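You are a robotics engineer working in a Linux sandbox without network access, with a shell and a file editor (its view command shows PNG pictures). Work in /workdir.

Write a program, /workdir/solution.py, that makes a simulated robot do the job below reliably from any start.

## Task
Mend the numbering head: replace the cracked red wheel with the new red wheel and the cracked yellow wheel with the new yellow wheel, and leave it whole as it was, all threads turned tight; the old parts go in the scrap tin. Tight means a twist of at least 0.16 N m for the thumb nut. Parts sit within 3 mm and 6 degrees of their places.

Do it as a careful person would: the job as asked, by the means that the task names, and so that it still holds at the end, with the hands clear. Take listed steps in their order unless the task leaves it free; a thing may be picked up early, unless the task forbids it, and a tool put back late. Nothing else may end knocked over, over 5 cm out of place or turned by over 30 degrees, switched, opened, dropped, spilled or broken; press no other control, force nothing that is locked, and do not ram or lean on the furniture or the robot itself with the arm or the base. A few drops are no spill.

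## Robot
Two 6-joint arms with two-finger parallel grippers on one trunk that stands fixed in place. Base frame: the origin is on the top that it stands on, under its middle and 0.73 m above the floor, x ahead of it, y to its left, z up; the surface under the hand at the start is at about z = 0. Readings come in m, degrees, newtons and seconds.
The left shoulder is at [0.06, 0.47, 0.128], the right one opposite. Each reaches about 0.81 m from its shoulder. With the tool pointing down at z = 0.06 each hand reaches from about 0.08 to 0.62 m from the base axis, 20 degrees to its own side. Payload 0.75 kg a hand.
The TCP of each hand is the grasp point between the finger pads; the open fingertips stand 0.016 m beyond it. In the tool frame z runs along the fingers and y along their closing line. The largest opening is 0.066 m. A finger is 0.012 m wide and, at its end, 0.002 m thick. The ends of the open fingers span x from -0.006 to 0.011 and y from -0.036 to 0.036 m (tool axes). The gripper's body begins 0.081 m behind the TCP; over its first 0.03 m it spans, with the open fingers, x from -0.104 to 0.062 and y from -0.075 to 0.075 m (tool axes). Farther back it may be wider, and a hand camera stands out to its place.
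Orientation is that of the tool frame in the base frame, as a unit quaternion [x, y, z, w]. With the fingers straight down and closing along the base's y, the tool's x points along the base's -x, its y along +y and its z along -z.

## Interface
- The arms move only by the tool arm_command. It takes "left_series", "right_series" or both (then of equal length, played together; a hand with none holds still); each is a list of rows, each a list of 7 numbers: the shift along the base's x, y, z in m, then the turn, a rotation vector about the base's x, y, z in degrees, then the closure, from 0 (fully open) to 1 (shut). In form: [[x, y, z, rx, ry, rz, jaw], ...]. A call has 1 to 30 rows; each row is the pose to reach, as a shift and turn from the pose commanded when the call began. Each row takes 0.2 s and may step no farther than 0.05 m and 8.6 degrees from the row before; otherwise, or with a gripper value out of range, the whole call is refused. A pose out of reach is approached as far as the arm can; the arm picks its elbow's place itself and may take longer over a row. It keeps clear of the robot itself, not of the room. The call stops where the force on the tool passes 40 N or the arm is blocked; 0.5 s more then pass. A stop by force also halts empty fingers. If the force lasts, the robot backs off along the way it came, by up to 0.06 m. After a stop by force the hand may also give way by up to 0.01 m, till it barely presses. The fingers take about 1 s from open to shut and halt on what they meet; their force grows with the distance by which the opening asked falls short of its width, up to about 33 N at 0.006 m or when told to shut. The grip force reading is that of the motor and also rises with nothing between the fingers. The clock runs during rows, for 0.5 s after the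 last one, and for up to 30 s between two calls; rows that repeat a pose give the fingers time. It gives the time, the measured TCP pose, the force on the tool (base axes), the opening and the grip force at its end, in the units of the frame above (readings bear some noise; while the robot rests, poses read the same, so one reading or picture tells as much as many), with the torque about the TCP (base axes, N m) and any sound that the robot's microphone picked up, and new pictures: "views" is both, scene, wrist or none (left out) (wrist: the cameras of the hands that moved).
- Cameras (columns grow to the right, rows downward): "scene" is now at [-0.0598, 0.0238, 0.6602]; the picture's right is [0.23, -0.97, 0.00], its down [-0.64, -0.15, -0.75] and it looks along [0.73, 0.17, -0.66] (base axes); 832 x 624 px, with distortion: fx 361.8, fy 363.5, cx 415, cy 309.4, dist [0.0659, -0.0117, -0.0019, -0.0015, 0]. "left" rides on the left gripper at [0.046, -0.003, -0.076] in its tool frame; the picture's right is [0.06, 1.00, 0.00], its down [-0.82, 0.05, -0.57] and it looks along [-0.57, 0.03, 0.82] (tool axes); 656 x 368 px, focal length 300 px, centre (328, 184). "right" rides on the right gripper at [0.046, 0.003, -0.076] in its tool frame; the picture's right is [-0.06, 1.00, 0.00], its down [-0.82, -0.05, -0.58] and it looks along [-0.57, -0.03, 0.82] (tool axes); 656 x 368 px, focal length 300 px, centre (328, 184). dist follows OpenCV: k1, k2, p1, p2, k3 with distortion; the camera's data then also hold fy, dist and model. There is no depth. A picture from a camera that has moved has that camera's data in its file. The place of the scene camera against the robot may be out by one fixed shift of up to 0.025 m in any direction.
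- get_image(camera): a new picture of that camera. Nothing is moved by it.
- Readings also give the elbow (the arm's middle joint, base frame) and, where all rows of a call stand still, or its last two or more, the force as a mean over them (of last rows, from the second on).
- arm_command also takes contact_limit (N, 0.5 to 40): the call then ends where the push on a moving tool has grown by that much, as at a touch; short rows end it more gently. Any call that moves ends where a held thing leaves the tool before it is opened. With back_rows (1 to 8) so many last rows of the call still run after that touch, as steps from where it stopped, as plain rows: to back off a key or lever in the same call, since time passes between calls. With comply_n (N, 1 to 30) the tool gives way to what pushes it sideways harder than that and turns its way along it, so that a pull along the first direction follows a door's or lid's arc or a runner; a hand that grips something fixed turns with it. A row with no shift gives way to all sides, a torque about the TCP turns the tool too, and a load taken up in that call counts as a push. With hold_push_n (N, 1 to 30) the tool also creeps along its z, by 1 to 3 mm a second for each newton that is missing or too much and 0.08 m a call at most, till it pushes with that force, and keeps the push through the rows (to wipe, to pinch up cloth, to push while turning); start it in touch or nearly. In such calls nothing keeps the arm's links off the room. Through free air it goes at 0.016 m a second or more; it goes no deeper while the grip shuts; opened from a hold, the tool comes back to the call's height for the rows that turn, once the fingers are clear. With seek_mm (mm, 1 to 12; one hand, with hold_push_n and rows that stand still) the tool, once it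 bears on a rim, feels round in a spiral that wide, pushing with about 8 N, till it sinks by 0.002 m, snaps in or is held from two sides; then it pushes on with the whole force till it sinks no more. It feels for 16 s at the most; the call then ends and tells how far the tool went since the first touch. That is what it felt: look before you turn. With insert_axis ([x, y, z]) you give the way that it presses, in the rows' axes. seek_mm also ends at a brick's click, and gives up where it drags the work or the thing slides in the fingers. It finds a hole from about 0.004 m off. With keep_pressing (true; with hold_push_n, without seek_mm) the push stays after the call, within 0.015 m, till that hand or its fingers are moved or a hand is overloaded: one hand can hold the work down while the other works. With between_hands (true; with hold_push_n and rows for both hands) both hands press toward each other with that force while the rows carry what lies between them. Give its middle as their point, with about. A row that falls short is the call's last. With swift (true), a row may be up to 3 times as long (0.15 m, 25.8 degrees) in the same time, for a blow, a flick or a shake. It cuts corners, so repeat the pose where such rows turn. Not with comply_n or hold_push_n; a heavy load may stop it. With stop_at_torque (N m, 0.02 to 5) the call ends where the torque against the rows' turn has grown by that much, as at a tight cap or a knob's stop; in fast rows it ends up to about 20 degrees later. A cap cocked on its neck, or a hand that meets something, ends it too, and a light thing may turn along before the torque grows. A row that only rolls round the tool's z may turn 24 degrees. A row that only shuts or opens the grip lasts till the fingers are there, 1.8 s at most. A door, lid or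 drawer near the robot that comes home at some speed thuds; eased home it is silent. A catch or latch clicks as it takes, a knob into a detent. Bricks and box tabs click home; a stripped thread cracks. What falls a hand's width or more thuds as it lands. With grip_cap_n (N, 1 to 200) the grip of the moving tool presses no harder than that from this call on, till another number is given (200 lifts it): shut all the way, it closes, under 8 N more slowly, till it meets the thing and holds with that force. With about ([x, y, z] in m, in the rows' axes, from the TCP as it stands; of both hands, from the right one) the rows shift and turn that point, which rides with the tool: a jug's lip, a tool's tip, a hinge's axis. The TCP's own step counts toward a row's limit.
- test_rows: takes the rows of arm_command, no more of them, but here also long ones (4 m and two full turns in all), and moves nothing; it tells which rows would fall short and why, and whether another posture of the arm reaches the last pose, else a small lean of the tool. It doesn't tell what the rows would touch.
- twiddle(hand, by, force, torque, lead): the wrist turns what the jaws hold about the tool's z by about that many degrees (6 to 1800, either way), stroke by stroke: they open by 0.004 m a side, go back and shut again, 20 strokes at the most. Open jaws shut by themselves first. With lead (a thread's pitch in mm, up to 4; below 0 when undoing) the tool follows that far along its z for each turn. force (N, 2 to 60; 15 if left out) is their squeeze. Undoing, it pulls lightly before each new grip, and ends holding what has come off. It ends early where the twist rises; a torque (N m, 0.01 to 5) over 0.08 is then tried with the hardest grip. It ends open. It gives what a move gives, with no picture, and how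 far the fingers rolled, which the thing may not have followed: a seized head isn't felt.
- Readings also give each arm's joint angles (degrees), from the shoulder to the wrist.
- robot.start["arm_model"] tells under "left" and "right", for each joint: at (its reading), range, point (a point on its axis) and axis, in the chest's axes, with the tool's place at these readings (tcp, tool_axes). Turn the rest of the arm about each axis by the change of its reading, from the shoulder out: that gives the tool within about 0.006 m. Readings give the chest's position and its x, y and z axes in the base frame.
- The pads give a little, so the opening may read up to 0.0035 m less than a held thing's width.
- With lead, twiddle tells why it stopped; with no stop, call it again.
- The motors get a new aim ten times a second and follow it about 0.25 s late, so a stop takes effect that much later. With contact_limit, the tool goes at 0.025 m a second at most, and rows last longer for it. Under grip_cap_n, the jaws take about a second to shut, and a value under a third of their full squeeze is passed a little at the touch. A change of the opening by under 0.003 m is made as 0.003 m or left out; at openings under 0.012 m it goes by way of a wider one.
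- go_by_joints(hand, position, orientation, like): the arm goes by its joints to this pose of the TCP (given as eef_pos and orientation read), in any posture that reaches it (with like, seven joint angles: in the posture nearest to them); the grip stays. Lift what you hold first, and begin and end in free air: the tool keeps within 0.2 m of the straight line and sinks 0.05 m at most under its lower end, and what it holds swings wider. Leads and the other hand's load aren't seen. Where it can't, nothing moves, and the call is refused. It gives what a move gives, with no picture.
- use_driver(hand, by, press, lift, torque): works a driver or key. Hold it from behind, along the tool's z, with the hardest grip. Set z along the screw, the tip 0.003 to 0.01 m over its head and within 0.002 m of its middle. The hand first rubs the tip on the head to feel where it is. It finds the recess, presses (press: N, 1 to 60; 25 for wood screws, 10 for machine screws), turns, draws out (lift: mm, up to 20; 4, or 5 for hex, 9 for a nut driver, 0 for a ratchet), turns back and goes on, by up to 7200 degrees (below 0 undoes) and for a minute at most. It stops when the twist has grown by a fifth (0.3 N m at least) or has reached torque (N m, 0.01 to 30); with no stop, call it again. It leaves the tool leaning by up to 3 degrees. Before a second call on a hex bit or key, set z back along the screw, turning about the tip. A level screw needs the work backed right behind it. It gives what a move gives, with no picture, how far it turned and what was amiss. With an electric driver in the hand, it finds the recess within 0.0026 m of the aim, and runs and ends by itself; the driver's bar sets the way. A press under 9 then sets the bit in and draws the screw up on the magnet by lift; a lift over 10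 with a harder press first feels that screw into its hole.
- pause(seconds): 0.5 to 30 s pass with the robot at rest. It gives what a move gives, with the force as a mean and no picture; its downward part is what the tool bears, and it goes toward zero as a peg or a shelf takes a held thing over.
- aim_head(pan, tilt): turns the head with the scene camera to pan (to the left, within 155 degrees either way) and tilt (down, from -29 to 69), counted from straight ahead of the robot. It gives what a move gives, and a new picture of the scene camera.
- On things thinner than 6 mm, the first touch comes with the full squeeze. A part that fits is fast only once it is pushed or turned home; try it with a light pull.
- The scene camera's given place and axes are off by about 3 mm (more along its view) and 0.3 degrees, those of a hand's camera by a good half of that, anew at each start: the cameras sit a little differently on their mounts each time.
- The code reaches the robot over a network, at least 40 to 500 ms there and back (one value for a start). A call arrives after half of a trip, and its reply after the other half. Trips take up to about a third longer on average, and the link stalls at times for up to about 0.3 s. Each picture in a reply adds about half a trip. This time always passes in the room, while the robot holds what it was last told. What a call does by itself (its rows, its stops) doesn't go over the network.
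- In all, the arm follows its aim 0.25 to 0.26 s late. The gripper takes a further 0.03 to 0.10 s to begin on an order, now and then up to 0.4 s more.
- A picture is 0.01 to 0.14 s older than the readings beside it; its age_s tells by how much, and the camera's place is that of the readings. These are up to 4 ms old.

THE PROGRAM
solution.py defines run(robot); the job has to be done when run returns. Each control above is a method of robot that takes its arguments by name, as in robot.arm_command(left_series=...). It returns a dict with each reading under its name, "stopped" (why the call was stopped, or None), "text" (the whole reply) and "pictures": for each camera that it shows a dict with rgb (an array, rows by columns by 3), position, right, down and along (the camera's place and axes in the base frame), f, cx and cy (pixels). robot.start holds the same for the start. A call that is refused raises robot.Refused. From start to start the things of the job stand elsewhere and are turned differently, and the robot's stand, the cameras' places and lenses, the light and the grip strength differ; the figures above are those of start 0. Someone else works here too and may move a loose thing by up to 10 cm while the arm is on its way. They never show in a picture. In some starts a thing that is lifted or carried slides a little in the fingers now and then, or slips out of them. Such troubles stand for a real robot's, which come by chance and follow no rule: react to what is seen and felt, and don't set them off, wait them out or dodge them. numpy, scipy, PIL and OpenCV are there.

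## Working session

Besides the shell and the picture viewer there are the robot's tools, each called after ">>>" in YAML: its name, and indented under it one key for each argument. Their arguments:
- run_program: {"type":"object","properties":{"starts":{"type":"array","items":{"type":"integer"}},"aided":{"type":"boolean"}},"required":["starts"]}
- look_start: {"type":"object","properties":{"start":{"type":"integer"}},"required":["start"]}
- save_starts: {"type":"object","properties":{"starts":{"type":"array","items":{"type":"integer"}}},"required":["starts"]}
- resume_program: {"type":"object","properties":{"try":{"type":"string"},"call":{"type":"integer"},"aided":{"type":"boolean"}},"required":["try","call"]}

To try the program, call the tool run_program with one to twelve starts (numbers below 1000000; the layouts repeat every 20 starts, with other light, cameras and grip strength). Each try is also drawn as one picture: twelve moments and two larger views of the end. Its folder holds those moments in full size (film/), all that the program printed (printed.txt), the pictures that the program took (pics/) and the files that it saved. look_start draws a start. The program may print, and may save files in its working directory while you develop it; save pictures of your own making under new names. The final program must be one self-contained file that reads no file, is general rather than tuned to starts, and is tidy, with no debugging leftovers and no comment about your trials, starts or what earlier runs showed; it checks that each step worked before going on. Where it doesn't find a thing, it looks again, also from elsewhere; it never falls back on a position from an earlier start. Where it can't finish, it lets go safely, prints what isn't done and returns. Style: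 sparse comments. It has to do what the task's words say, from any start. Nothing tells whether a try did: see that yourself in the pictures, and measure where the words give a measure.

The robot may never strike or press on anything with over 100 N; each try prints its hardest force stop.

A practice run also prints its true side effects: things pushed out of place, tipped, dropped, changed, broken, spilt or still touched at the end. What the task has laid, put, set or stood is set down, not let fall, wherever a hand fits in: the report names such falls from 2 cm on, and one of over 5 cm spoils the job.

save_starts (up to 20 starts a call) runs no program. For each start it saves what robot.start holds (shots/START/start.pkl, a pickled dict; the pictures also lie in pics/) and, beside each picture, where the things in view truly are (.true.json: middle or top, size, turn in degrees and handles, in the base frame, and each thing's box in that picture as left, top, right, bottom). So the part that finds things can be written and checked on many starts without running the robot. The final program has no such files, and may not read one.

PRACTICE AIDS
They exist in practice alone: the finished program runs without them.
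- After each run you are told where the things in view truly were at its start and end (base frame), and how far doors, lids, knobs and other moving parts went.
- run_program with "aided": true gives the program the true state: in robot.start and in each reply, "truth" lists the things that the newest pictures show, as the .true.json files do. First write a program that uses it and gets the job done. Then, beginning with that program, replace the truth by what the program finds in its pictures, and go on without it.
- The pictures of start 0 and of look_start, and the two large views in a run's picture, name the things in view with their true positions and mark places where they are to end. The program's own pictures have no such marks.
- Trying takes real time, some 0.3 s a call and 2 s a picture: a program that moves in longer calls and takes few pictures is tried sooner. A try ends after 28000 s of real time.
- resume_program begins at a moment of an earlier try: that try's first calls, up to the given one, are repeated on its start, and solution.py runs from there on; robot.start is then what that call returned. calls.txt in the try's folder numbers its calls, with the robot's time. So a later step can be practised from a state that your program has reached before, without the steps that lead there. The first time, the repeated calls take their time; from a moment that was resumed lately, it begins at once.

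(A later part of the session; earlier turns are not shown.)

```bash
cd /workdir && cat src/d_bench.py
```

```text
RED, YELLOW, BLUE, BRASS = (25, 0.6), (75, 0.5), (-128, 0.3), (67, 0.3)
LEANS = 10


class Part:
    """A part of the head. colour is its hue and least saturation against the baize; lengths are design mm."""

    def __init__(self, name, shape, seat, colour=None, cracked=False):
        self.name, self.shape, self.seat, self.colour, self.cracked = name, shape, seat, colour, cracked
        self.solids = shape()
        # Width between the pads, the fingertips' height and place, points on the top face, grips, symmetry.
        self.width, self.tips, self.x, self.face, self.grips, self.period = {
            wheel: (41.85, 3.5, 0, circle(16, 11.5, 14), range(-162, 180, 36), 36),
            plate: (46, 2.5, 6, circle(14, 10, 10), (180, 0), 360),
            nut: (26.9, 5.5, 0, circle(8.5, 16, 10), range(-150, 181, 30), 1)}[shape]
        self.level, self.turn = seat, 0.0
        self.at = None
        self.oriented, self.scrapped = True, False

    @property
    def seated(self):
        return self.shape is nut or abs(self.level - self.seat) < PITCH / 2 and abs(self.turn) < 3.8

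    def grip(self, yaw, s):
        return down(yaw, [self.x * MM * s, 0, self.tips * MM + TIP])

    def opening(self, s):
        return self.width * MM * s + (0.013 if self.shape is nut else 0.018)


def tin(length, width):
    """The four walls of the tin."""
    section = ((0, 21), (1.2, 21), (5, 3.5), (1.5, 0))
    ends = [[[i * (length / 2 - a), j * (width / 2 - 9), z] for a, z in section for j in (-1, 1)] for i in (-1, 1)]
    sides = [[[i * (length / 2 - 9), j * (width / 2 - a), z] for a, z in section for i in (-1, 1)] for j in (-1, 1)]
    return [Solid(points) for points in ends + sides]


def flattened(W):
    """A wheel that leans on something is taken as if it lay flat, a little lower."""
    return up(-0.003 * (lean(W) > LEANS)) @ levelled(W, [0, 0, 0.006])


def glyph(digit):
    img = cv2.putText(np.zeros((120, 120), np.uint8), str(digit), (20, 100), cv2.FONT_HERSHEY_SIMPLEX, 3.5, 255, 10)
    if digit == 1:
        cv2.line(img, (38, 100), (80, 100), 255, 10)
    x, y, w, h = cv2.boundingRect(img)
    img = cv2.resize(img[y:y + h, x:x + w], (26, 37), interpolation=cv2.INTER_AREA)
    return cv2.GaussianBlur(np.pad(img, 4).astype(np.float32), (0, 0), 1.5)


def read_digits(view, W, s):
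    """The wheel's pose with its 9 toward x, how well the digits match, and the lead over the next reading."""
    u, z = np.mgrid[7.2:-7.3:-0.25, 0:11.6:0.25]
    glyphs = [[ink * glyph(digit) for digit in range(10)] for ink in (1, -1)]
    score, total = np.zeros((2, 10)), 1e-6
    for face in range(10):
        F = W @ yawed(36 * (face + 1))
        X = apply(F, np.dstack([0 * u + 20.9, u, z]) * MM * s)
        eye, uv = view.T[:3, 3] - X.mean((0, 1)), view.pixels(X)
        weight = F[:3, 0] @ eye / np.linalg.norm(eye) - 0.15
        if weight > 0 and view.is_free(uv).all():
            patch = sample(view.rgb, uv)[..., :2].mean(2).astype(np.float32)
            match = [[cv2.matchTemplate(patch, g, cv2.TM_CCOEFF_NORMED).max() for g in row] for row in glyphs]
            score += weight * np.roll(match, -face, 1)
            total += weight
    score = score.max(0) / total
    second, best = np.sort(score)[-2:]
    return W @ yawed(-36 * score.argmax()), best, best - second


def face_map(view, W, s):
    """A grid on a wheel's top face, as complex numbers, and its pixels."""
    x, y = np.mgrid[-25:25:0.25, -25:25:0.25]
    return x + 1j * y, view.pixels(apply(W, np.dstack([x, y, 0 * x + 11.55]) * MM * s))


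def is_cracked(view, W, s):
    grid, uv = face_map(view, W, s)
    red = sample(view.rgb, uv)[..., 0].copy()
    face = (np.abs(np.abs(grid) - 15.8) < 3) & view.is_free(uv)
    lines = (red < 0.85 * cv2.medianBlur(red, 17) - 3) & face
    log('  crack', lines.sum() / (face.sum() + 1))
    return lines.sum() > 0.015 * face.sum()


def squared(view, W, s):
    """A wheel's pose, turned so that its ten sides run along the edges in the picture."""
    grid, uv = face_map(view, W, s)
    gx, gy = np.gradient(cv2.GaussianBlur(sample(view.tone, uv), (0, 0), 2), axis=(0, 1))
    g = ((gx + 1j * gy) ** 2).sum(2)
    radial = np.real(g * np.conj(grid) ** 2) > 0.6 * np.abs(g * grid ** 2)
    g = g[(np.abs(np.abs(grid) - 21.2) < 1.6) & radial & view.is_free(uv)]
    return W @ yawed(np.angle((np.sqrt(np.abs(g)) * np.exp(5j * np.angle(g))).sum(), deg=True) / 10)


class Bench:
    """What lies where, and how to tell it in a picture."""

    def __init__(self):
        self.s = 0.96
        self.white = Part('white wheel', wheel, 30)
        self.old_red = Part('cracked red wheel', wheel, 30 + PITCH, RED, cracked=True)
        self.blue = Part('blue wheel', wheel, 30 + 2 * PITCH, BLUE)
        self.old_yellow = Part('cracked yellow wheel', wheel, 30 + 3 * PITCH, YELLOW, cracked=True)
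        self.plate = Part('end plate', plate, 85.3)
        self.nut = Part('thumb nut', nut, 95.3, BRASS)
        self.red = Part('red wheel', wheel, self.old_red.seat, RED)
        self.yellow = Part('yellow wheel', wheel, self.old_yellow.seat, YELLOW)
        self.red.oriented = self.yellow.oriented = False
        self.stack = [self.white, self.old_red, self.blue, self.old_yellow, self.plate, self.nut]
        self.parts = self.stack + [self.red, self.yellow]
        self.board = self.half = self.head = self.tin = None
        self.tin_size = np.array([128, 86])

    def on_shaft(self, level, turn=0.0):
        return self.head @ yawed(turn, [0, 0, level * MM * self.s])

    def on_board(self, xy, yaw=0.0):
        return yawed(yaw, [xy[0], xy[1], self.head[2, 3]])

    def head_solids(self, count=None):
        return FRAME + [solid for part in self.stack[:count] for solid in part.shape(part.seat if part.seated else part.level)]

    def place(self, part):
        return self.on_shaft(part.level, part.turn) if part in self.stack else flattened(part.at)

    def board_points(self, margin, step):
        x, y = (np.arange(margin - half, half - margin, step) for half in self.half)
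        return apply(self.board, [[a, b, 0] for a in x for b in y])

    def beyond(self, points):
        """How far points lie outside the board."""
        return (np.abs(apply(inv(self.board), points)[..., :2]) - self.half).max(-1)

    def blank(self, view, solids, W):
        """Takes solids out of what is searched in a picture."""
        uv = view.pixels(apply(W, np.vstack([solid.points for solid in solids]) * self.s))
        view.cover(cv2.convexHull(uv.clip(-9000, 9000).astype(np.float32))[:, 0])

    def in_tin(self, W):
        return bool((np.abs((inv(self.tin) @ W)[:2, 3]) < self.tin_size * MM / 2 - 0.008).all())

    def clearance(self, points, without=None):
        """The least distance of each set of points from the things on the board and from the room around it."""
        things = [(self.head, self.s, FRAME), (self.tin, 1, tin(*self.tin_size))]
        things += [(self.on_shaft(part.level) if part in self.stack else part.at, self.s, part.solids[:1])
                   for part in self.parts if part is not without]
        gap = 0.13 - self.beyond(points)
        for W, s, solids in things:
            if W is not None:
                local = apply(inv(W), points)
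                for solid in solids:
                    out = np.maximum(solid.points.min(0) * s - local, local - solid.points.max(0) * s)
                    gap = np.minimum(gap, np.linalg.norm(out.clip(0), axis=-1) + out.max(-1).clip(max=0))
        return gap.min(-1)

    def paint(self, view, part):
        """A picture that is 1 where the view has the part's colour. Brass may glare white."""
        _, red, yellow = cv2.split((view.tone - view.median_tone(self.board_points(0.02, 0.015))).astype(np.float32))
        if part.colour is None:
            return (4 - 10 * np.hypot(red, yellow)).clip(0, 1)
        hue, least = part.colour
        off = np.abs(wrap(np.degrees(np.arctan2(yellow, red)) - hue))
        match = ((30 - off) / 10).clip(0, 1) * (2 * np.hypot(red, yellow) / least - 1).clip(0, 1)
        return np.maximum(match, (part.colour is BRASS) & (view.rgb[..., :2].min(2) > 215))

    def find_board(self, view):
        x, y = np.mgrid[0.08:0.62:0.002, -0.7:0.7:0.002]
        tone = cv2.GaussianBlur(sample(view.tone, view.pixels(np.dstack([x, y, 0 * x + 0.006]))), (0, 0), 1)
        warm, near = tone[..., 1] + tone[..., 2], (abs(x - 0.33) < 0.15) & (abs(y) < 0.55)
        off = tone - np.median(tone[near & (warm < np.percentile(warm[near], 40))], 0)
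        grey = (np.hypot(off[..., 1], off[..., 2]) < 0.11) & (abs(off[..., 0]) < 0.6)
        grey = cv2.morphologyEx(grey.astype(np.uint8), cv2.MORPH_OPEN, np.ones((9, 9), np.uint8))
        count, label, stats, _ = cv2.connectedComponentsWithStats(grey)
        if count < 2 or stats[1:, 4].max() < 12000:
            return False
        baize = label == 1 + stats[1:, 4].argmax()
        middle, size, yaw = cv2.minAreaRect(np.c_[x[baize], y[baize]].astype(np.float32) * 1000)
        self.board = yawed(yaw + 90 * (size[0] < size[1]), [middle[0] * MM, middle[1] * MM, 0.006])
        self.half = np.sort(size)[::-1] * MM / 2 + 0.008
        return True

    def places(self, view, part, near, radius):
        """Likely places of a loose part in a picture, the likeliest first."""
        others = [other.at for other in self.parts if other is not part and other.at is not None]
        for other in self.stack:
            self.blank(view, other.solids, self.on_shaft(other.level))
        found = search(view, part.solids, levelled(near), self.s, radius, range(0, part.period, 12),
                       (self.paint(view, part), part.face * MM * self.s),
                       lambda points: np.interp(self.beyond(points), (0.015, 0.06), (1, 0.5)), count=4)
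        log('  places', part.name, [(round(a, 2), show(W)[:2]) for a, W in found])
        return [W for score, W in found if score > 0.15 and all(apart(W, other) > 0.025 for other in others)]

    def coloured(self, view, part, W):
        uv = view.pixels(apply(W, part.face * MM * self.s))
        free = view.is_free(uv)
        return (sample(self.paint(view, part), uv) * free).sum() > 0.5 * free.sum()

    def refine(self, view, part, starts, tilt=2.0):
        """The best fit of a loose part from several first guesses."""
        pivot = [0, 0, 0.01]
        W, _ = max((fit(view, part.solids, start, self.s, (0.015, (tilt, tilt, 10)), (8, 4, 2), pivot)
                    for start in starts), key=quality)
        return self.polish(view, part, W, 0.01, tilt / 2, pivot)

    def polish(self, view, part, W, shift, tilt, pivot=(0, 0, 0)):
        W, turn = (squared(view, W, self.s), 0.05) if part.shape is wheel else (W, 10)
        return fit(view, part.solids, W, self.s, (shift, (tilt, tilt, turn)), (3, 2, 2), pivot)

    def recognise(self, view, part, near, radius):
        """The pose of a loose part in a hand's picture, or None."""
        for guess in self.places(view, part, near, radius):
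            W, q = self.refine(view, part, [guess @ yawed(a) for a in (-12, -6, 0, 6, 12, 18)])
            if part.shape is wheel:
                tipped = [guess @ up(0.006) @ pose(R=rot(rot([0, 0, a]) @ [28, 0, 0])) @ yawed(b, [0, 0, -0.006])
                          for a in range(0, 360, 45) for b in (0, 12, 24)]
                leaning, better = self.refine(view, part, tipped, tilt=10)
                if better > q + 0.02 and lean(leaning) > LEANS:
                    W, q = leaning, better
            trace(view, part.name, part.solids, W, self.s, q, near=near)
            if q > 0.58 and self.coloured(view, part, W) and -0.03 < W[2, 3] - self.head[2, 3] < 0.05:
                return W
        return None

    def see_on_shaft(self, view, part, levels):
        """Measures how high and how turned a part sits on the shaft; False if it is not there."""
        play = 0.0007, 0.0007, 0.004
        W, _ = max((fit(view, part.solids, self.on_shaft(level, part.turn + turn), self.s, (play, (0.5, 0.5, 8)), (8, 4, 2))
                    for level in levels for turn in (-10, 0, 10)), key=quality)
        W, q = self.polish(view, part, W, play, 0.5)
        trace(view, part.name, part.solids, W, self.s, q)
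        if q < 0.48 or apart(W, self.head) > 0.004 or not (part is self.nut or self.coloured(view, part, W)):
            return False
        part.level = (W[2, 3] - self.head[2, 3]) / MM / self.s
        part.turn = wrap(heading(W) - heading(self.head), part.period)
        log('  on shaft', part.name, part.level, part.turn, apart(W, self.head) / MM)
        return True

    def find_tin(self, view):
        """Finds the tin anywhere on the board, and its size."""
        def favour(points):
            return (self.beyond(points) < -0.02) & (np.linalg.norm(points - self.head[:3, 3], axis=-1) > 0.1)

        self.blank(view, self.head_solids(), self.head)
        middle = self.on_board(self.board[:2, 3], heading(self.board))
        found = search(view, tin(*self.tin_size), middle, 1, 0.35, range(0, 180, 10), favour=favour, count=5)
        log('  places tin', [(round(a, 2), show(W)[:2]) for a, W in found])
        fits = [(*fit(view, tin(length, width), start, 1, ((0.01, 0.01, 0.001), (0.5, 0.5, 4)), (3, 2)), score, length, width)
                for score, start in found for length in (120, 128, 136) for width in (80, 86, 92)]
        W, q, score, *size = max(fits, key=lambda entry: entry[1] + entry[2])
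        trace(view, 'tin', tin(*size), W, 1, q)
        if q + score < 1.08:
            return False
        self.tin, self.tin_size = levelled(W), np.array(size)
        return True
```

```bash
cd /workdir && sed -n 1,340p src/e_job.py
```

```text
CRUISE = 0.165
THREAD_TOP = 102.5
STROKE = 156
PUSH = 7
TIGHT = 0.16
PATIENCE = 6


class Job(Bench):
    def __init__(self, robot):
        super().__init__()
        self.robot = robot
        self.hands = [Hand(robot, side) for side in ('left', 'right')]
        self.worker = self.doubt = self.trouble = None
        self.offset = np.zeros(3)
        self.shunned = []
        self.surveyed = self.inspected = self.tight = False

    # Moving about

    def cruise(self):
        return CRUISE + (0.01 if self.head is None else self.head[2, 3])

    def park(self, hand):
        if not hand.parked:
            hand.rise(self.cruise())
            hand.go(down(np.clip(hand.twist(hand.T), -120, 120), [0.28, hand.shoulder[1], 0.27]))
            hand.parked = True

    def travel(self, hand, goal):
        """Takes a hand to above the goal, clear of the head, with the other hand out of its way."""
        for other in self.hands:
            if other is not hand:
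                self.park(other)
        hand.parked = False
        goal = pose([*goal[:2, 3], max(self.cruise(), goal[2, 3])], goal)
        if apart(goal, hand.T) > 0.01 or abs(hand.twist(goal) - hand.twist(hand.T)) > 10:
            hand.rise(self.cruise())
            if not hand.anchored:
                hand.anchor()
            if not hand.calibrated:
                hand.calibrate()
            hand.go(goal)

    def glance(self, hand, goal):
        """A picture of what lies under the goal, taken from the side so that the held part does not hide it."""
        self.travel(hand, min((goal @ pose([0, y, 0]) for y in (-0.09, 0.09)),
                              key=lambda T: abs(hand.lack(T) + 0.15) + (abs(hand.twist(T)) > 165)))
        return self.see_held(hand)

    def easiest(self, hand, tools, opening, without=None):
        """Of some poses for the tool, the number of the one with room that needs least roll, and its room."""
        rooms = self.clearance(np.array([apply(hand.within_reach(T), gripper(opening)) for T in tools]), without)
        twists = np.array([hand.twist(T) for T in tools])
        rooms[np.abs(twists) > 160] = -1
        best = int(np.argmax(rooms.clip(max=0.02) - 1e-5 * np.abs(twists - hand.twist(hand.T))))
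        return best, rooms[best]

    def reacher(self, hand, W, slack=0.005):
        """The hand itself if it reaches a place, else the one that comes nearest."""
        tool = down(0, W[:3, 3] + [0, 0, 0.02])
        return hand if hand.lack(tool) < slack else min(self.hands, key=lambda other: other.lack(tool))

    # Looking

    def overviews(self):
        """Scene pictures from several aims of the head, with both arms out of the way."""
        for pan, tilt in ((0, 55), (20, 48), (-20, 60)):
            for hand in self.hands:
                self.park(hand)
            view = View(self.robot.aim_head(pan=pan, tilt=tilt)['pictures']['scene'])
            view.T = pose(self.offset) @ view.T
            keep(view, name='scene')
            yield view

    def spot_head(self, view):
        level = self.board if self.head is None else self.on_board(self.board[:2, 3], heading(self.board))
        score, W = search(view, self.head_solids(), level, self.s, 0.25, range(0, 360, 9),
                          favour=lambda points: self.beyond(points) < 0)[0]
        trace(view, 'head', self.head_solids(), W, self.s, score)
        if score > 0.33:
            self.head = W
        return score > 0.33

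    def note_head(self, view, fits, trust):
        """Takes the best of some fits as the head's pose, and its axis as upright."""
        hand = self.worker
        W, q = max(fits, key=quality)
        trace(view, 'head', self.head_solids(5), W, self.s, q)
        if q < 0.55:
            raise Trouble('the head is not where it was')
        seen = inv(view.T) @ W
        hand.level(W[:3, 2], trust)
        view.T = hand.T @ hand.mount
        self.head = levelled(view.T @ seen, [0, 0, 0.1 * self.s])
        log('    head', show(self.head), 'skew', rotvec(hand.skew))
        return view

    def catch_head(self):
        """Measures the head while the tilt of the hand's readings is still unknown."""
        view, solids = self.worker.look(), self.head_solids()
        tilts = [pose(R=rot([x, y, 0])) for x, y in ((0, 0), (3, 0), (-3, 0), (0, 3), (0, -3))]
        starts = [search(view, solids, self.head @ tilt, self.s, 0.06, range(-12, 13, 4))[0][1] for tilt in tilts]
        return self.note_head(view, [fit(view, solids, start, self.s, (0.02, 6), (12, 8, 4, 2), [0, 0, 0.1 * self.s])
                                     for start in starts], 1.0)

    def track_head(self, view, radius, unsure=0):
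        """Fits of the head near its last place, with up to so many of its topmost parts left out."""
        turns = np.arange(-round(radius / 0.01), round(radius / 0.01) + 1) * 2.5
        for count in range(max(len(self.stack[:5]) - unsure, 0), len(self.stack[:5]) + 1):
            solids = self.head_solids(count)
            for start in self.head, search(view, solids, self.head, self.s, radius, turns)[0][1]:
                yield fit(view, solids, start, self.s, (0.005, 1.5), (8, 4, 2), [0, 0, 0.1 * self.s])

    def see_head(self, radius=0.008, unsure=0):
        view = self.worker.look()
        return self.note_head(view, self.track_head(view, radius, unsure), 0.3 if unsure else 0.7)

    def find_head(self, see):
        """Brings the empty hand over the head to see it; failing that, looks for it from afar first."""
        hand, views = self.worker, self.overviews()
        while True:
            hand.spread(SPAN)
            hand.rise(self.cruise())
            self.travel(hand, down(hand.bearing(self.head) + 20, self.head[:3, 3]))
            try:
                return see()
            except Trouble:
                if not any(self.spot_head(view) for view in views):
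                    raise

    def survey(self):
        if not any(self.find_board(view) and self.spot_head(view) for view in self.overviews()):
            raise Trouble('the head is not in sight')
        coarse = self.head
        self.gauge()
        self.offset = self.offset + self.head[:3, 3] - coarse[:3, 3]
        self.board = pose(self.head[:3, 3] - coarse[:3, 3]) @ self.board
        for view in self.overviews():
            for part in (self.red, self.yellow):
                part.at = next(iter(self.places(view, part, self.on_board(self.board[:2, 3]), 0.5)), part.at)
            if self.find_tin(view) and self.red.at is not None and self.yellow.at is not None:
                self.surveyed = True
                return
        raise Trouble('the tin or a new wheel is not in sight')

    def gauge(self):
        """Measures the head's scale from two pictures half a turn of the wrist apart."""
        def ray(view):
            return view.T[:3, 3], self.on_shaft(100)[:3, 3] - view.T[:3, 3]

        hand = self.worker = min(self.hands, key=lambda hand: hand.lack(down(0, self.on_shaft(160)[:3, 3])))
        self.find_head(self.catch_head)
        hand.settle(down(hand.bearing(self.head) + 20, self.on_shaft(160)[:3, 3]), 0.004, 0.008, 2, tries=2)
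        a, u = ray(self.see_head())
        hand.roll(-180)
        b, v = ray(self.catch_head())
        factor = (b - a) @ (u - v) / ((u - v) @ (u - v))
        log('GAUGE', self.s * factor, (a + factor * u - b - factor * v) / MM)
        if not 0.85 < self.s * factor < 1.1:
            raise Trouble('the size of the head could not be measured')
        self.s *= factor
        self.head[:3, 3] = b + factor * v - [0, 0, 0.1 * self.s]

    def guesses(self, part):
        """Where to look for a loose part: where it was, where the scene camera sees its like, all over the board."""
        if part.at is not None:
            yield part.at
        yield from self.places(next(self.overviews()), part, self.on_board(self.board[:2, 3]), 0.5)
        last = self.head if part.at is None else part.at
        yield from sorted((self.on_board(p) for p in self.board_points(0.05, 0.14)), key=lambda W: apart(W, last))

    def locate(self, hand, part):
        """Searches until a hand's camera has a loose part; returns that hand."""
        for guess in self.guesses(part):
            for _ in range(2):
                finder = self.reacher(hand, guess)
                finder.spread(SPAN)
                finder.rise(self.cruise())
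                yaw = finder.bearing(guess) + np.clip(finder.twist(finder.T), -150, 150)
                self.travel(finder, down(yaw, guess[:3, 3]) @ pose([0.025, 0, 0]))
                W = self.recognise(finder.look(), part, self.on_board(guess[:2, 3]), 0.12)
                if W is None:
                    break
                if apart(W, guess) < 0.03:
                    self.note_place(part, W)
                    return finder
                guess = W
        raise Trouble(f'the {part.name} is nowhere to be seen')

    def note_place(self, part, W):
        """Keeps count of a wheel's digits as long as it has not been moved."""
        if part.shape is wheel and part.at is not None:
            turn = wrap(heading(W) - heading(part.at))
            W = W @ yawed(wrap(turn, 36) - turn)
            part.oriented &= apart(W, part.at) < 0.02 and abs(wrap(turn, 36)) < 11
        part.at = W

    def sight(self, hand, part):
        """Measures a part once more from close by."""
        if part in self.stack:
            if not self.see_on_shaft(self.see_head(), part, [part.level]):
                raise Trouble(f'the {part.name} is not on the shaft')
            return
        view = hand.look()
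        start = part.at if lean(part.at) > LEANS else levelled(part.at)
        starts = start, search(view, part.solids, start, self.s, 0.012)[0][1]
        W, q = self.refine(view, part, starts, tilt=6 if lean(part.at) > LEANS else 2)
        trace(view, part.name, part.solids, W, self.s, q)
        if q < 0.5 or not self.coloured(view, part, W):
            raise Trouble(f'the {part.name} is not where it was')
        twin = {self.red: self.old_red, self.yellow: self.old_yellow}.get(part)
        if twin and is_cracked(view, W, self.s):
            twin.at, twin.scrapped, part.at, part.oriented = W, False, None, False
            raise Trouble(f'the {twin.name} lies in place of the {part.name}')
        self.note_place(part, W)

    def orient(self, hand, part):
        """Reads the digits on a wheel's rim from a slant."""
        tools = [down(a, part.at[:3, 3] + [0, 0, 0.075]) @ pose([0.09, 0, 0]) for a in range(0, 360, 30)]
        tools = [T for T in tools if self.beyond(T[:3, 3]) < 0.01] or tools
        for _ in range(min(3, len(tools))):
            tool = tools.pop(self.easiest(hand, tools, SPAN + 0.02)[0])
            self.travel(hand, tool)
            hand.go(tool)
            view = hand.look()
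            start = search(view, part.solids, levelled(part.at), self.s, 0.02)[0][1]
            W, q = fit(view, part.solids, start, self.s, (0.01, (2, 2, 1)), (6, 3, 2))
            W, match, lead = read_digits(view, W, self.s)
            trace(view, part.name, part.solids, W, self.s, q)
            log('  digits', match, lead)
            if q < 0.5:
                raise Trouble(f'the {part.name} is not where it was')
            if match > 0.55 and lead > 0.08:
                part.at = part.at @ yawed(36 * round(wrap(heading(W) - heading(part.at)) / 36))
                part.oriented = True
                return
        raise Trouble(f'the digits of the {part.name} cannot be read')

    def see_tin(self, view):
        """Measures the tin in a hand's picture; if it is not there, looks for it from afar and returns False."""
        solids = tin(*self.tin_size)
        score, W = search(view, solids, self.tin, 1, 0.025, range(-6, 7, 2))[0]
        W, q = fit(view, solids, W, 1, ((0.01, 0.01, 0.004), (1.5, 1.5, 3)))
        trace(view, 'tin', solids, W, 1, q)
        log('  tin score', score)
        if q + score > 1.0:
            self.tin = self.on_board(W[:2, 3], heading(W))
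        elif not any(self.find_tin(view) for view in self.overviews()):
            raise Trouble('the tin is not in sight')
        return q + score > 1.0

    def see_held(self, hand):
        """Measures how the part sits in the fingers; returns the picture with the part blanked out."""
        view, part = hand.look(), hand.part
        pivot = [0, 0, 0.01]
        slid = [pose([x, 0, z]) @ hand.taken for x, z in ((0, 0), (0.004, 0), (-0.004, 0), (0, 0.004))]
        W, q = max((fit(view, part.solids, hand.T @ H, self.s, (0.004, (0.2, 0.2, 3)), (10, 5, 3), pivot) for H in slid),
                   key=quality)
        swung = [hand.T @ pose([0, 0, 0.01], rot([0, a, 0])) @ up(-0.01) @ inv(hand.T) @ W for a in (-14, 0, 14)]
        loose, better = max((fit(view, part.solids, start, self.s, (0.005, 10), (12, 6, 3), pivot) for start in swung),
                            key=quality)
        log('  held', show(pose(R=DOWN) @ inv(hand.T) @ W), 'loose q%.2f' % better, show(pose(R=DOWN) @ inv(hand.T) @ loose))
        if better > q + 0.04 and lean(inv(W) @ loose) > 3:
            W, q = loose, better
        trace(view, 'held ' + part.name, part.solids, W, self.s, q)
        if q > 0.45:
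            hand.hold = inv(hand.T) @ W
        self.blank(view, part.solids, W)
        return view

    # Taking and putting down

    def grasp(self, hand, part, yaw):
        """Comes down on a part, looking on the way, and shuts the fingers on it."""
        log('== grasp', part.name, hand.side, yaw)
        grip = part.grip(yaw, self.s)
        hand.spread(part.opening(self.s))
        self.travel(hand, self.place(part) @ grip)
        if part in self.stack:
            self.sight(hand, part)
        for height, tol in ((0.05, 0.008), (0.018, 0.003)):
            if hand.T[2, 3] > (self.place(part) @ grip)[2, 3] + 1.5 * height:
                hand.settle(up(height) @ self.place(part) @ grip, tol, 0.3 * height, 3, tries=3)
                self.sight(hand, part)
        hand.settle(up(0.001) @ self.place(part) @ grip, ztol=0.0015)
        hand.shut(40 if part is self.nut else 28)
        if abs(hand.width - part.width * MM * self.s) > 0.0035:
            raise Trouble(f'the fingers missed the {part.name}')
        seen = inv(hand.T) @ (part.at if part.at is not None and lean(part.at) > LEANS else self.place(part))
        swing = rotvec(seen @ grip)[1]
        hand.hold = hand.taken = pose(seen[:3, 3] * [1, 0, 1], rot([0, swing, 0]) @ grip[:3, :3].T)
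        hand.part, hand.full, part.at = part, hand.width, None
        log('  taken', show(pose(R=DOWN) @ hand.hold))

    def release(self, hand, opening):
        hand.part, hand.balks = None, 0
        hand.open(opening)

    def fitting(self, part):
        """The grips with which the fingers pass the guide pin and the wrist has room."""
        yaws = (162, -162, 18, -18) if part.shape is wheel else part.grips
        return [yaw for yaw in yaws if abs(self.worker.twist(self.head @ part.grip(yaw, self.s))) < 150]

    def height(self):
        """The level of the worker's part, in design mm."""
        return ((self.worker.T @ self.worker.hold)[2, 3] - self.head[2, 3]) / MM / self.s

    def draw(self, level=SHAFT_TOP + 8, step=0.008):
        """Draws the held part up the shaft, too gently to lift the block; False if it holds fast."""
        hand, start = self.worker, self.height()
        line = hand.read[:2, 3].copy()
        for _ in range(30):
            if self.height() > level:
                return True
            hand.shift([*(line - hand.read[:2, 3]) / 3, step if self.height() < start + 7 else 0.014])
            if self.height() > SHAFT_TOP + 8 and hand.part in self.stack:
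                self.stack.remove(hand.part)
            if hand.force[2] < -6.5:
                hand.shift([0, 0, -step])
                break
        return False

    def take_off(self, part):
        """Lifts a part a little, rocks it so that the one below does not cling to it, and draws it off."""
        if part is self.nut:
            return self.unscrew()
        hand, self.doubt = self.worker, part
        self.grasp(hand, part, min(self.fitting(part), key=lambda yaw: abs(
            hand.twist(self.head @ part.grip(yaw, self.s)) - hand.twist(hand.T))))
        part.oriented = part.seated or part.shape is not wheel
        if self.draw(self.height() + 3, 0.006):
            hand.wobble(4)
        if not self.draw():
            raise Trouble(f'the {part.name} sticks on the shaft')

    def get(self, hand, part):
        """Brings a loose part into the hand, by way of a free spot where it cannot be gripped as needed."""
```

```bash
cd /workdir && sed -n 340,700p src/e_job.py; cat src/z_log.py; cat dev/mk.sh dev/ov.sh dev/ed.py
```

```text
        """Brings a loose part into the hand, by way of a free spot where it cannot be gripped as needed."""
        for _ in range(3):
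            finder = self.locate(hand, part)
            if part.cracked and self.in_tin(part.at):
                return
            leans = lean(part.at) > LEANS
            if finder is hand and not leans and (part.cracked or hand.lack(self.place(part) @ part.grip(0, self.s)) < 0.005):
                if not part.oriented and not part.cracked:
                    self.orient(hand, part)
                yaw, room = self.best_grip(hand, part, part.grips if part.cracked else self.fitting(part))
                if room > 0.006:
                    return self.grasp(hand, part, yaw)
            across = sorted(part.grips, key=lambda yaw: abs((self.place(part) @ part.grip(yaw, self.s))[:3, 1] @ part.at[:3, 2]))
            yaw, room = self.best_grip(finder, part, across[:2] if leans else across)
            if room < -0.004:
                raise Trouble(f'there is no room to grip the {part.name}')
            self.grasp(finder, part, yaw)
            self.put_aside(finder, hand)
        raise Trouble(f'the {part.name} cannot be gripped as needed')

    def best_grip(self, hand, part, yaws):
        best, room = self.easiest(hand, [self.place(part) @ part.grip(yaw, self.s) for yaw in yaws],
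                                  part.opening(self.s), part)
        log('  grip', yaws[best], 'room', room)
        return yaws[best], room

    def put_aside(self, hand, taker):
        """Lays the held part on bare baize, within reach of the hand that will take it next."""
        part = hand.part
        log('== put aside', part.name)
        spots = self.board_points(0.04, 0.01)
        spots[:, 2] = self.head[2, 3]
        space = np.vstack([circle(0.015, 0.005, 4), circle(0.036, 0.005, 16), circle(0.065, 0.1, 24)])
        room = self.clearance(spots[:, None] + space)
        lack = {h: np.array([h.lack(down(0, p + [0, 0, 0.03])) for p in spots]) for h in self.hands}
        score = room.clip(max=0.035) + 10 * room.clip(max=0) - 0.03 * np.linalg.norm(spots - self.head[:3, 3], axis=1)
        score -= sum(np.interp(lack[h], (-0.53, -0.33, -0.06, -0.005, 0.5), (0.2, 0, 0, 0.005, 1)) for h in (hand, taker))
        if hand is taker:
            score -= 0.3 * (0.06 - np.maximum(*lack.values())).clip(0)
        for _ in range(5):
            spot = spots[np.argmax(score - sum(np.linalg.norm(spots - bad, axis=1) < 0.04 for bad in self.shunned[-5:]))]
            self.shunned.append(spot)
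            tools = [down(a, spot + [0, 0, 0.02]) for a in range(0, 360, 15)]
            tool = tools[self.easiest(hand, tools, part.opening(self.s))[0]]
            if self.bare(self.glance(hand, tool), spot):
                break
        self.travel(hand, tool)
        self.lower(hand, tool, spot[2], hand.width + 0.016)
        self.shunned.clear()
        part.oriented &= lean(part.at) < LEANS or part.shape is not wheel
        part.at = levelled(part.at) if lean(part.at) < 45 else self.on_board(spot)

    def bare(self, view, spot):
        points = spot + np.vstack([circle(r, 0.005, round(r * 3000)) for r in np.arange(0.003, 0.035, 0.002)])
        uv = view.pixels(points[self.beyond(points) < -0.03])
        edges = np.linalg.norm(sample(view.grain, uv), axis=1) * view.is_free(uv) > 0.55
        keep(view, name='bare', uv=uv[view.is_free(uv)][::5], q=edges.mean())
        log('  bare', view.n, edges.mean(), view.is_free(uv).mean())
        return edges.mean() < 0.03

    def lower(self, hand, tool, floor, opening):
        """Lowers the held part at the tool's place until it touches the floor, and lets go.

        Each failure widens what passes for the floor, so that the hand gets rid of the part in the end."""
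        part, slack = hand.part, 0.008 + 0.008 * hand.balks
        hand.balks += 1
        corners = np.vstack([solid.points for solid in part.solids]) * self.s
        tool = hand.within_reach(tool)
        tool = up(floor - apply(tool @ hand.hold, corners)[:, 2].min()) @ tool
        if hand.T[2, 3] > tool[2, 3] + slack + 0.052:
            hand.settle(up(slack + 0.032) @ tool, 0.005, 0.02, 4, tries=2)
        hand.settle(up(slack + 0.004) @ tool, 0.003, 0.005, 2, tries=3)
        for _ in range(4):
            if hand.shift([0, 0, -0.03], step=0.004, contact_limit=5) and hand.T[2, 3] < tool[2, 3] + slack:
                break
        else:
            raise Trouble(f'something is in the way of the {part.name}')
        log('  down', (hand.T[2, 3] - tool[2, 3]) / MM, show(hand.T @ hand.hold))
        part.at = hand.T @ hand.hold
        self.release(hand, opening)
        self.doubt = None
        hand.rise(hand.T[2, 3] + 0.04)

    # The steps of the job

    def strip(self, part):
        self.take_off(part)
        self.inspected = False
        taker = self.reacher(self.worker, self.berth(part), 0.02) if part.cracked else self.worker
        if not part.cracked or taker is not self.worker:
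            self.put_aside(self.worker, taker)

    def berth(self, part):
        """The place for a cracked wheel: the far end of the tin, or midway in the room that the other one leaves."""
        end = self.tin_size[0] * MM / 2
        for other in self.parts:
            if other is not part and other.at is not None and self.in_tin(other.at):
                x = (inv(self.tin) @ other.at)[0, 3]
                return self.tin @ pose([(x - math.copysign(end + 0.015, x)) / 2, 0, 0])
        return max((self.tin @ pose([side * (end - 0.037), 0, 0]) for side in (-1, 1)), key=lambda W: apart(W, self.head))

    def scrap(self, part):
        hand = self.worker if self.worker.part is part else self.reacher(self.worker, self.berth(part), 0.02)
        if hand.part is not part:
            self.get(hand, part)
        if hand.part is part:
            log('== scrap', part.name)
            self.lay_in_tin(hand)
            hand.rise(self.cruise())
            view = hand.look()
            W = self.recognise(view, part, part.at, 0.03)
            if W is None or not self.see_tin(view) or not self.in_tin(W):
                raise Trouble(f'the {part.name} does not lie in the tin')
            part.at = W
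            tell(part.name, 'scrap tin')
        part.scrapped = True

    def lay_in_tin(self, hand):
        part = hand.part
        for _ in range(3):
            tools = [self.berth(part) @ down(a, [0, 0, 0.025]) for a in (0, 180)]
            yaw = 180 * self.easiest(hand, tools, hand.width + 0.008)[0]
            if self.see_tin(self.glance(hand, self.tin @ down(yaw) @ pose([0.065, 0, 0]))):
                break
        else:
            raise Trouble('the tin is not where it was')
        self.travel(hand, self.berth(part) @ down(yaw))
        hand.settle(self.berth(part) @ down(yaw, [0, 0, 0.07]), 0.004, 0.01, 3, tries=3)
        view, solids = self.see_held(hand), tin(*self.tin_size)
        W, q = max((fit(view, solids, self.tin @ pose([0, y, z]), 1, ((0.001, 0.004, 0.004), (1, 1, 2)), (8, 4))
                    for y in np.arange(-0.009, 0.01, 0.003) for z in (-0.005, 0, 0.005)), key=quality)
        trace(view, 'tin', solids, W, 1, q)
        if q < 0.4:
            raise Trouble('the tin is not where it was')
        self.tin = self.on_board(W[:2, 3], heading(W))
        hand.settle(self.berth(part) @ down(yaw, [0, 0, 0.052]), 0.002, 0.005, 2, tries=3)
        self.lower(hand, self.berth(part) @ down(yaw, [0, 0, 0.025]), self.tin[2, 3] + 0.004, hand.width + 0.008)

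    def mount(self, part):
        hand = self.worker
        self.get(hand, part)
        self.bring_over_shaft()
        self.slide_down(part.seat)
        self.release(hand, part.opening(self.s))
        hand.rise(hand.T[2, 3] + 0.035)
        seen = self.see_on_shaft(self.see_head(), part, [part.seat])
        tell(part.name, 'service block')
        if not seen or not part.seated:
            raise Trouble(f'the {part.name} does not sit right')
        self.doubt = None

    def bring_over_shaft(self):
        hand, part = self.worker, self.worker.part
        log('== bring', part.name)
        self.doubt = part
        view = self.glance(hand, self.on_shaft(SHAFT_TOP) @ inv(hand.hold))
        W, q = max(self.track_head(view, 0.012), key=quality)
        trace(view, 'head', self.head_solids(), W, self.s, q)
        if q < 0.55 or apart(W @ up(0.1), self.head) > 0.008:
            raise Trouble('the head is not where it was')
        self.travel(hand, self.on_shaft(SHAFT_TOP) @ inv(hand.hold))
        hand.settle(self.on_shaft(SHAFT_TOP + 20) @ inv(hand.hold), 0.002, 0.005, 1, tries=3)
        self.see_held(hand)
        if lean(hand.hold) > 12 or np.linalg.norm((hand.hold - hand.taken)[:3, 3]) > 0.006:
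            raise Trouble(f'the {part.name} has slid in the fingers')
        hand.settle(self.on_shaft(SHAFT_TOP + 6) @ inv(hand.hold), 0.0008, 0.0025, 1, tries=3)

    def slide_down(self, seat):
        """Lowers the held part along the shaft, feeling for the way where it catches."""
        hand, part = self.worker, self.worker.part
        spirals = [3, 3, 4.5, 4.5, 6]
        for _ in range(26):
            d, w = hand.off(self.on_shaft(seat) @ inv(hand.hold))
            steer = 0.6 * (self.height() > SHAFT_TOP)
            step = 0.004 if self.height() > 92 else 0.014
            hand.shift([*steer * d[:2], -np.clip(0.002 - d[2], 0.002, step)], w / 2, step=0.006)
            log('  rel', show(inv(self.head) @ hand.T @ hand.hold), 'level', self.height(), 'seat', seat)
            if self.height() < seat + 2.2 and hand.force[2] > 4.5 or self.height() < seat - 4:
                self.stack.append(part)
                part.level, part.turn = seat, 0.0
                return
            if hand.force[2] > 6:
                if not spirals:
                    break
                hand.shift(rest=3, hold_push_n=6, seek_mm=spirals.pop(0))
        self.draw()
        raise Trouble(f'the {part.name} does not go down the shaft')

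    def nut_yaw(self, twist):
        return self.worker.bearing(self.head) + twist - heading(self.head)

    def grip_nut(self, twist):
        """Takes the nut with the wrist wound up, and bears down so that the loose block stays put."""
        self.doubt = self.nut
        self.worker.rise(self.cruise())
        self.grasp(self.worker, self.nut, self.nut_yaw(twist))
        self.worker.shift(rest=7, hold_push_n=PUSH)

    def turn_nut(self, twist, **options):
        return self.worker.roll(twist - self.worker.twist(self.worker.T), hold_push_n=PUSH, **options)

    def unscrew(self):
        hand, loose = self.worker, 0
        for _ in range(18):
            self.grip_nut(-STROKE)
            if not loose:
                before = hand.read
                self.turn_nut(45 - STROKE)
                loose = int(abs(hand.torque[2]) < 0.14 and apart(before, hand.read) < 0.003)
            if loose:
                self.turn_nut(STROKE)
                loose += 1
                if (self.nut.level > THREAD_TOP - 2 or loose > 6) and self.draw(step=0.004):
                    return
            self.release(hand, self.nut.opening(self.s))
        raise Trouble('the thumb nut does not come off')

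    def screw_on(self):
        hand, part = self.worker, self.nut
        if part not in self.stack:
            self.get(hand, part)
            turn = yawed(heading(inv(hand.hold)[:3, :3] @ DOWN) - self.nut_yaw(STROKE - 15))
            hand.hold, hand.taken = hand.hold @ turn, hand.taken @ turn
            self.bring_over_shaft()
            self.slide_down(THREAD_TOP)
        log('== screw')
        for _ in range(14):
            if hand.part is None:
                self.grip_nut(STROKE)
            near = part.level < part.seat + 3.5
            tight = self.turn_nut(-STROKE, turn=6 if near else 23, stop_at_torque=0.12) and near and self.tighten()
            self.release(hand, part.opening(self.s))
            if tight:
                break
        else:
            raise Trouble('the thumb nut does not get tight')
        hand.rise(hand.T[2, 3] + 0.03)
        self.sight(hand, part)
        tell(part.name, 'service block')
        self.tight, self.doubt = True, None

    def tighten(self):
        """Turns the nut on in small steps; True if it then bears well over the twist that is asked."""
        hand, twists = self.worker, [0.0]
        while np.mean(twists[-2:]) < 1.8 * TIGHT and len(twists) < 12 and hand.twist(hand.T) > -169:
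            hand.roll(-2, rest=1, hold_push_n=PUSH)
            twists.append(hand.torque[2])
        return np.mean(twists[-2:]) > 1.55 * TIGHT

    def empty_hands(self):
        for hand in self.hands:
            part = hand.part
            if part is not None and part not in self.stack:
                hand.part = None
                hand.shift(rest=1)
                if hand.width > hand.full - 0.008:
                    hand.part, doubt = part, self.doubt
                    self.put_aside(hand, hand)
                    self.doubt = doubt
                    continue
                part.at = self.on_board(hand.T[:2, 3])
                part.oriented = part.shape is not wheel
            if not hand.parked:
                self.release(hand, max(hand.width, hand.full + 0.012))
                hand.rise(self.cruise())

    def recover(self):
        """Leaves both hands empty and clear, and finds out what became of the part that was being handled."""
        self.empty_hands()
        if self.doubt is not None:
            self.inspect()

    def inspect(self):
        """Measures the head anew and looks which parts are on its shaft."""
        if self.doubt and self.doubt not in self.stack:
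            self.stack.append(self.doubt)
            self.doubt.level = self.doubt.seat
        view = self.find_head(lambda: self.see_head(0.05, unsure=2))
        for part in self.stack[:-3:-1]:
            if self.see_on_shaft(view, part, np.arange(part.seat, SHAFT_TOP + 1, 4)):
                part.at = None
                break
            self.stack.pop()
            part.oriented &= part.at is not None or part.shape is not wheel
        self.inspected, self.doubt = True, None

    def steps(self):
        """What remains to be done, from how things stand now."""
        wanted = [self.white, self.red, self.blue, self.yellow, self.plate, self.nut]
        right = 0
        while right < len(self.stack) and self.stack[right] is wanted[right] and wanted[right].seated:
            right += 1
        steps = [('find the things', self.survey)] * (not self.surveyed)
        loose = [part for part in self.parts if part.cracked and not part.scrapped and part not in self.stack]
        for part in loose + self.stack[right:][::-1]:
            steps += [(f'take off the {part.name}', self.strip, part)] * (part in self.stack)
            steps += [(f'scrap the {part.name}', self.scrap, part)] * part.cracked
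        steps += [('check the stripped head', self.inspect)] * (not self.inspected)
        steps += [(f'put on the {part.name}', self.mount, part) for part in wanted[right:-1]]
        return steps + [('tighten the thumb nut', self.screw_on)] * (not self.tight)

    def attempt(self, step, *args):
        """Does a step or, if the last one failed, puts things straight instead; True if that worked."""
        try:
            if self.trouble:
                self.recover()
                self.trouble = None
            else:
                step(*args)
        except (Trouble, self.robot.Refused) as trouble:
            self.trouble = trouble
            log('TROUBLE', trouble)
            budget()
        return not self.trouble

    def run(self):
        failures = Counter()
        while self.steps():
            name, *step = self.steps()[0]
            log('=====', name)
            failures[name] += not self.attempt(*step)
            if failures[name] > PATIENCE:
                print(f'Stopped, as {self.trouble}. Not done: ' + ', '.join(step[0] for step in self.steps()) + '.')
                break
        for _ in range(PATIENCE):
            self.doubt = self.trouble = None
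            if self.attempt(self.withdraw):
                return
        print(f'The hands are not clear, as {self.trouble}.')

    def withdraw(self):
        self.empty_hands()
        for hand in self.hands:
            self.park(hand)


def run(robot):
    Job(robot).run()


import pickle, time, traceback, os
np.set_printoptions(precision=2, suppress=True, linewidth=220)
_LOG = open('log.txt', 'a')
_N = {'call': 0, 'truth': None}
def log(*a):
    print(*[round(float(x), 3) if isinstance(x, (float, np.floating)) else x for x in a], file=_LOG, flush=True)
def show(T):
    return None if T is None else [round(float(v), 1) for v in (*T[:3, 3] * 1000, *np.degrees(T[:2, 2]), heading(T if T[2, 2] > 0 else T[:3, :3] @ DOWN))]
def tell(*names):
    if _N['truth']: log('TRUTH', [(t['name'], t['centre'], t['yaw'], t['tilt']) for t in _N['truth'] if t['name'] in names and 'tilt' in t])
class Spy:
    def __init__(self, robot):
        self.r = robot; self.start = robot.start; self.Refused = robot.Refused; _N['truth'] = robot.start.get('truth')
        if len(self.start.get('pictures') or {}) < 3:
            self.start = dict(self.start, pictures={c: robot.get_image(camera=c)['pictures'][c] for c in ('left', 'right')})
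    def __getattr__(self, name):
        f = getattr(self.r, name)
        def call(**kw):
            _N['call'] += 1
            try:
                r = f(**kw)
            except self.Refused as e:
                log('  #%d REFUSED' % _N['call'], name, str(e)[:300]); raise
            if r.get('truth') is not None and r.get('pictures'): _N['truth'] = r['truth']
            if 't' in r and name != 'get_image':
                for side in ('left', 'right'):
                    rows = kw.get(side + '_series')
                    if rows or kw.get('hand') == side:
                        R = Rotation.from_quat(r[side + '_orientation']).as_matrix()
                        z = R[:, 2]
                        log('  #%d %.0f' % (_N['call'], r['t']), side[0].upper(), ('%dr' % len(rows), np.r_[np.array(rows[-1][:3]) * 1000, rows[-1][3:6]].round(1).tolist()) if rows else name,
                            '> p', (np.array(r[side + '_eef_pos']) * 1000).round(1).tolist(), 'z', np.degrees(z[:2]).round(1).tolist(), 'y%.1f' % heading(R @ DOWN), 'F', np.round(r.get(side + '_mean force', r[side + '_contact_force']), 1).tolist(), 'T%.2f' % r[side + '_wrist_torque'][2],
                            'w%.1f/%.0f' % (r[side + '_gripper_width'] * 1000, r[side + '_gripper_force']), rows and {k: v for k, v in kw.items() if 'series' not in k} or '', r['stopped'] or '',
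                            {k: v for k, v in r.items() if not k.startswith(('left_', 'right_', 'chest', 'head', 'text', 'truth', 'pictures', 'left joints', 'right joints', 'stopped')) and k != 't'} or '')
            for p in (r.get('pictures') or {}).values(): p['n'] = _N['call']
            return r
        return call
_View = View.__init__
def _view(self, pic):
    _View(self, pic); self.n = pic.get('n', 0); self.pic = {k: v for k, v in pic.items() if k != 'rgb'}; self.raw = pic['rgb']; self.truth = _N['truth']
View.__init__ = _view
def keep(view, **meta):
    os.makedirs('v', exist_ok=True)
    f = 'v/%04d' % view.n
    if not os.path.exists(f + '.png'): cv2.imwrite(f + '.png', view.raw[..., ::-1])
    with open(f + '.pkl', 'ab') as o: pickle.dump(dict(meta, pic=view.pic, T=view.T, truth=view.truth, free=cv2.imencode('.png', view.free)[1]), o)
def trace(view, name, solids, W, s, q, **meta):
    uv = outline(view, solids, W, s)[1]
    keep(view, name=name, W=W, s=s, q=q, uv=uv[view.is_free(uv)].astype(np.float32), **meta)
    log('  see', view.n, name, 'q%.2f' % q, show(W))
def budget():
    _N['bad'] = _N.get('bad', 0) + 1
    if _N['bad'] > BUDGET: raise RuntimeError('budget')
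BUDGET = 10
_run = run
def run(robot):
    t0, c0 = time.time(), time.process_time()
    try:
        _run(Spy(robot))
    except Exception:
        log(traceback.format_exc()); print(traceback.format_exc()[-80:])
    log('REAL', time.time() - t0, 'CPU', time.process_time() - c0, time.strftime('%X'))
#!/bin/bash
cd /workdir && cat src/[a-e]_*.py src/z_log.py > solution.py && python -c "import ast;ast.parse(open('solution.py').read())" && (python -m pyflakes solution.py 2>/dev/null | head; true)
#!/bin/bash
# overview of a run: troubles and end
for d in /workdir/runs/$1_start*; do echo "--- $(basename $d)"; awk -v all="$2" '/^  #/{n=$1" "$2} /^=====/{step=$0} /^== /{sub_=$0} /TROUBLE/{print n, $0, "|", substr(step,7), "|", substr(sub_,4)} /REAL|Error|REFUSED/{print n,$0} all&&/^==/{print n,$0}' $d/log.txt | cut -c1-190; done
def sub(f,a,b):
    f='/workdir/src/'+{'a':'a_geom','b':'b_vision','c':'c_hand','d':'d_bench','e':'e_job','z':'z_log'}[f]+'.py'
    s=open(f).read(); assert s.count(a)==1,(f,a,s.count(a)); open(f,'w').write(s.replace(a,b))
def redef(f,name,new):
    import re
    f='/workdir/src/'+{'a':'a_geom','b':'b_vision','c':'c_hand','d':'d_bench','e':'e_job','z':'z_log'}[f]+'.py'
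    L=open(f).read().split('\n'); i=[k for k,l in enumerate(L) if re.match(r'\s*(def|class) '+name+r'\b',l)]; assert len(i)==1,(name,i); i=i[0]
    ind=len(L[i])-len(L[i].lstrip()); j=i+1
    while j<len(L) and (not L[j].strip() or len(L[j])-len(L[j].lstrip())>ind): j+=1
    if new:
        while not L[j-1].strip(): j-=1
    open(f,'w').write('\n'.join(L[:i]+(new.strip('\n').split('\n') if new else [])+L[j:]))
```

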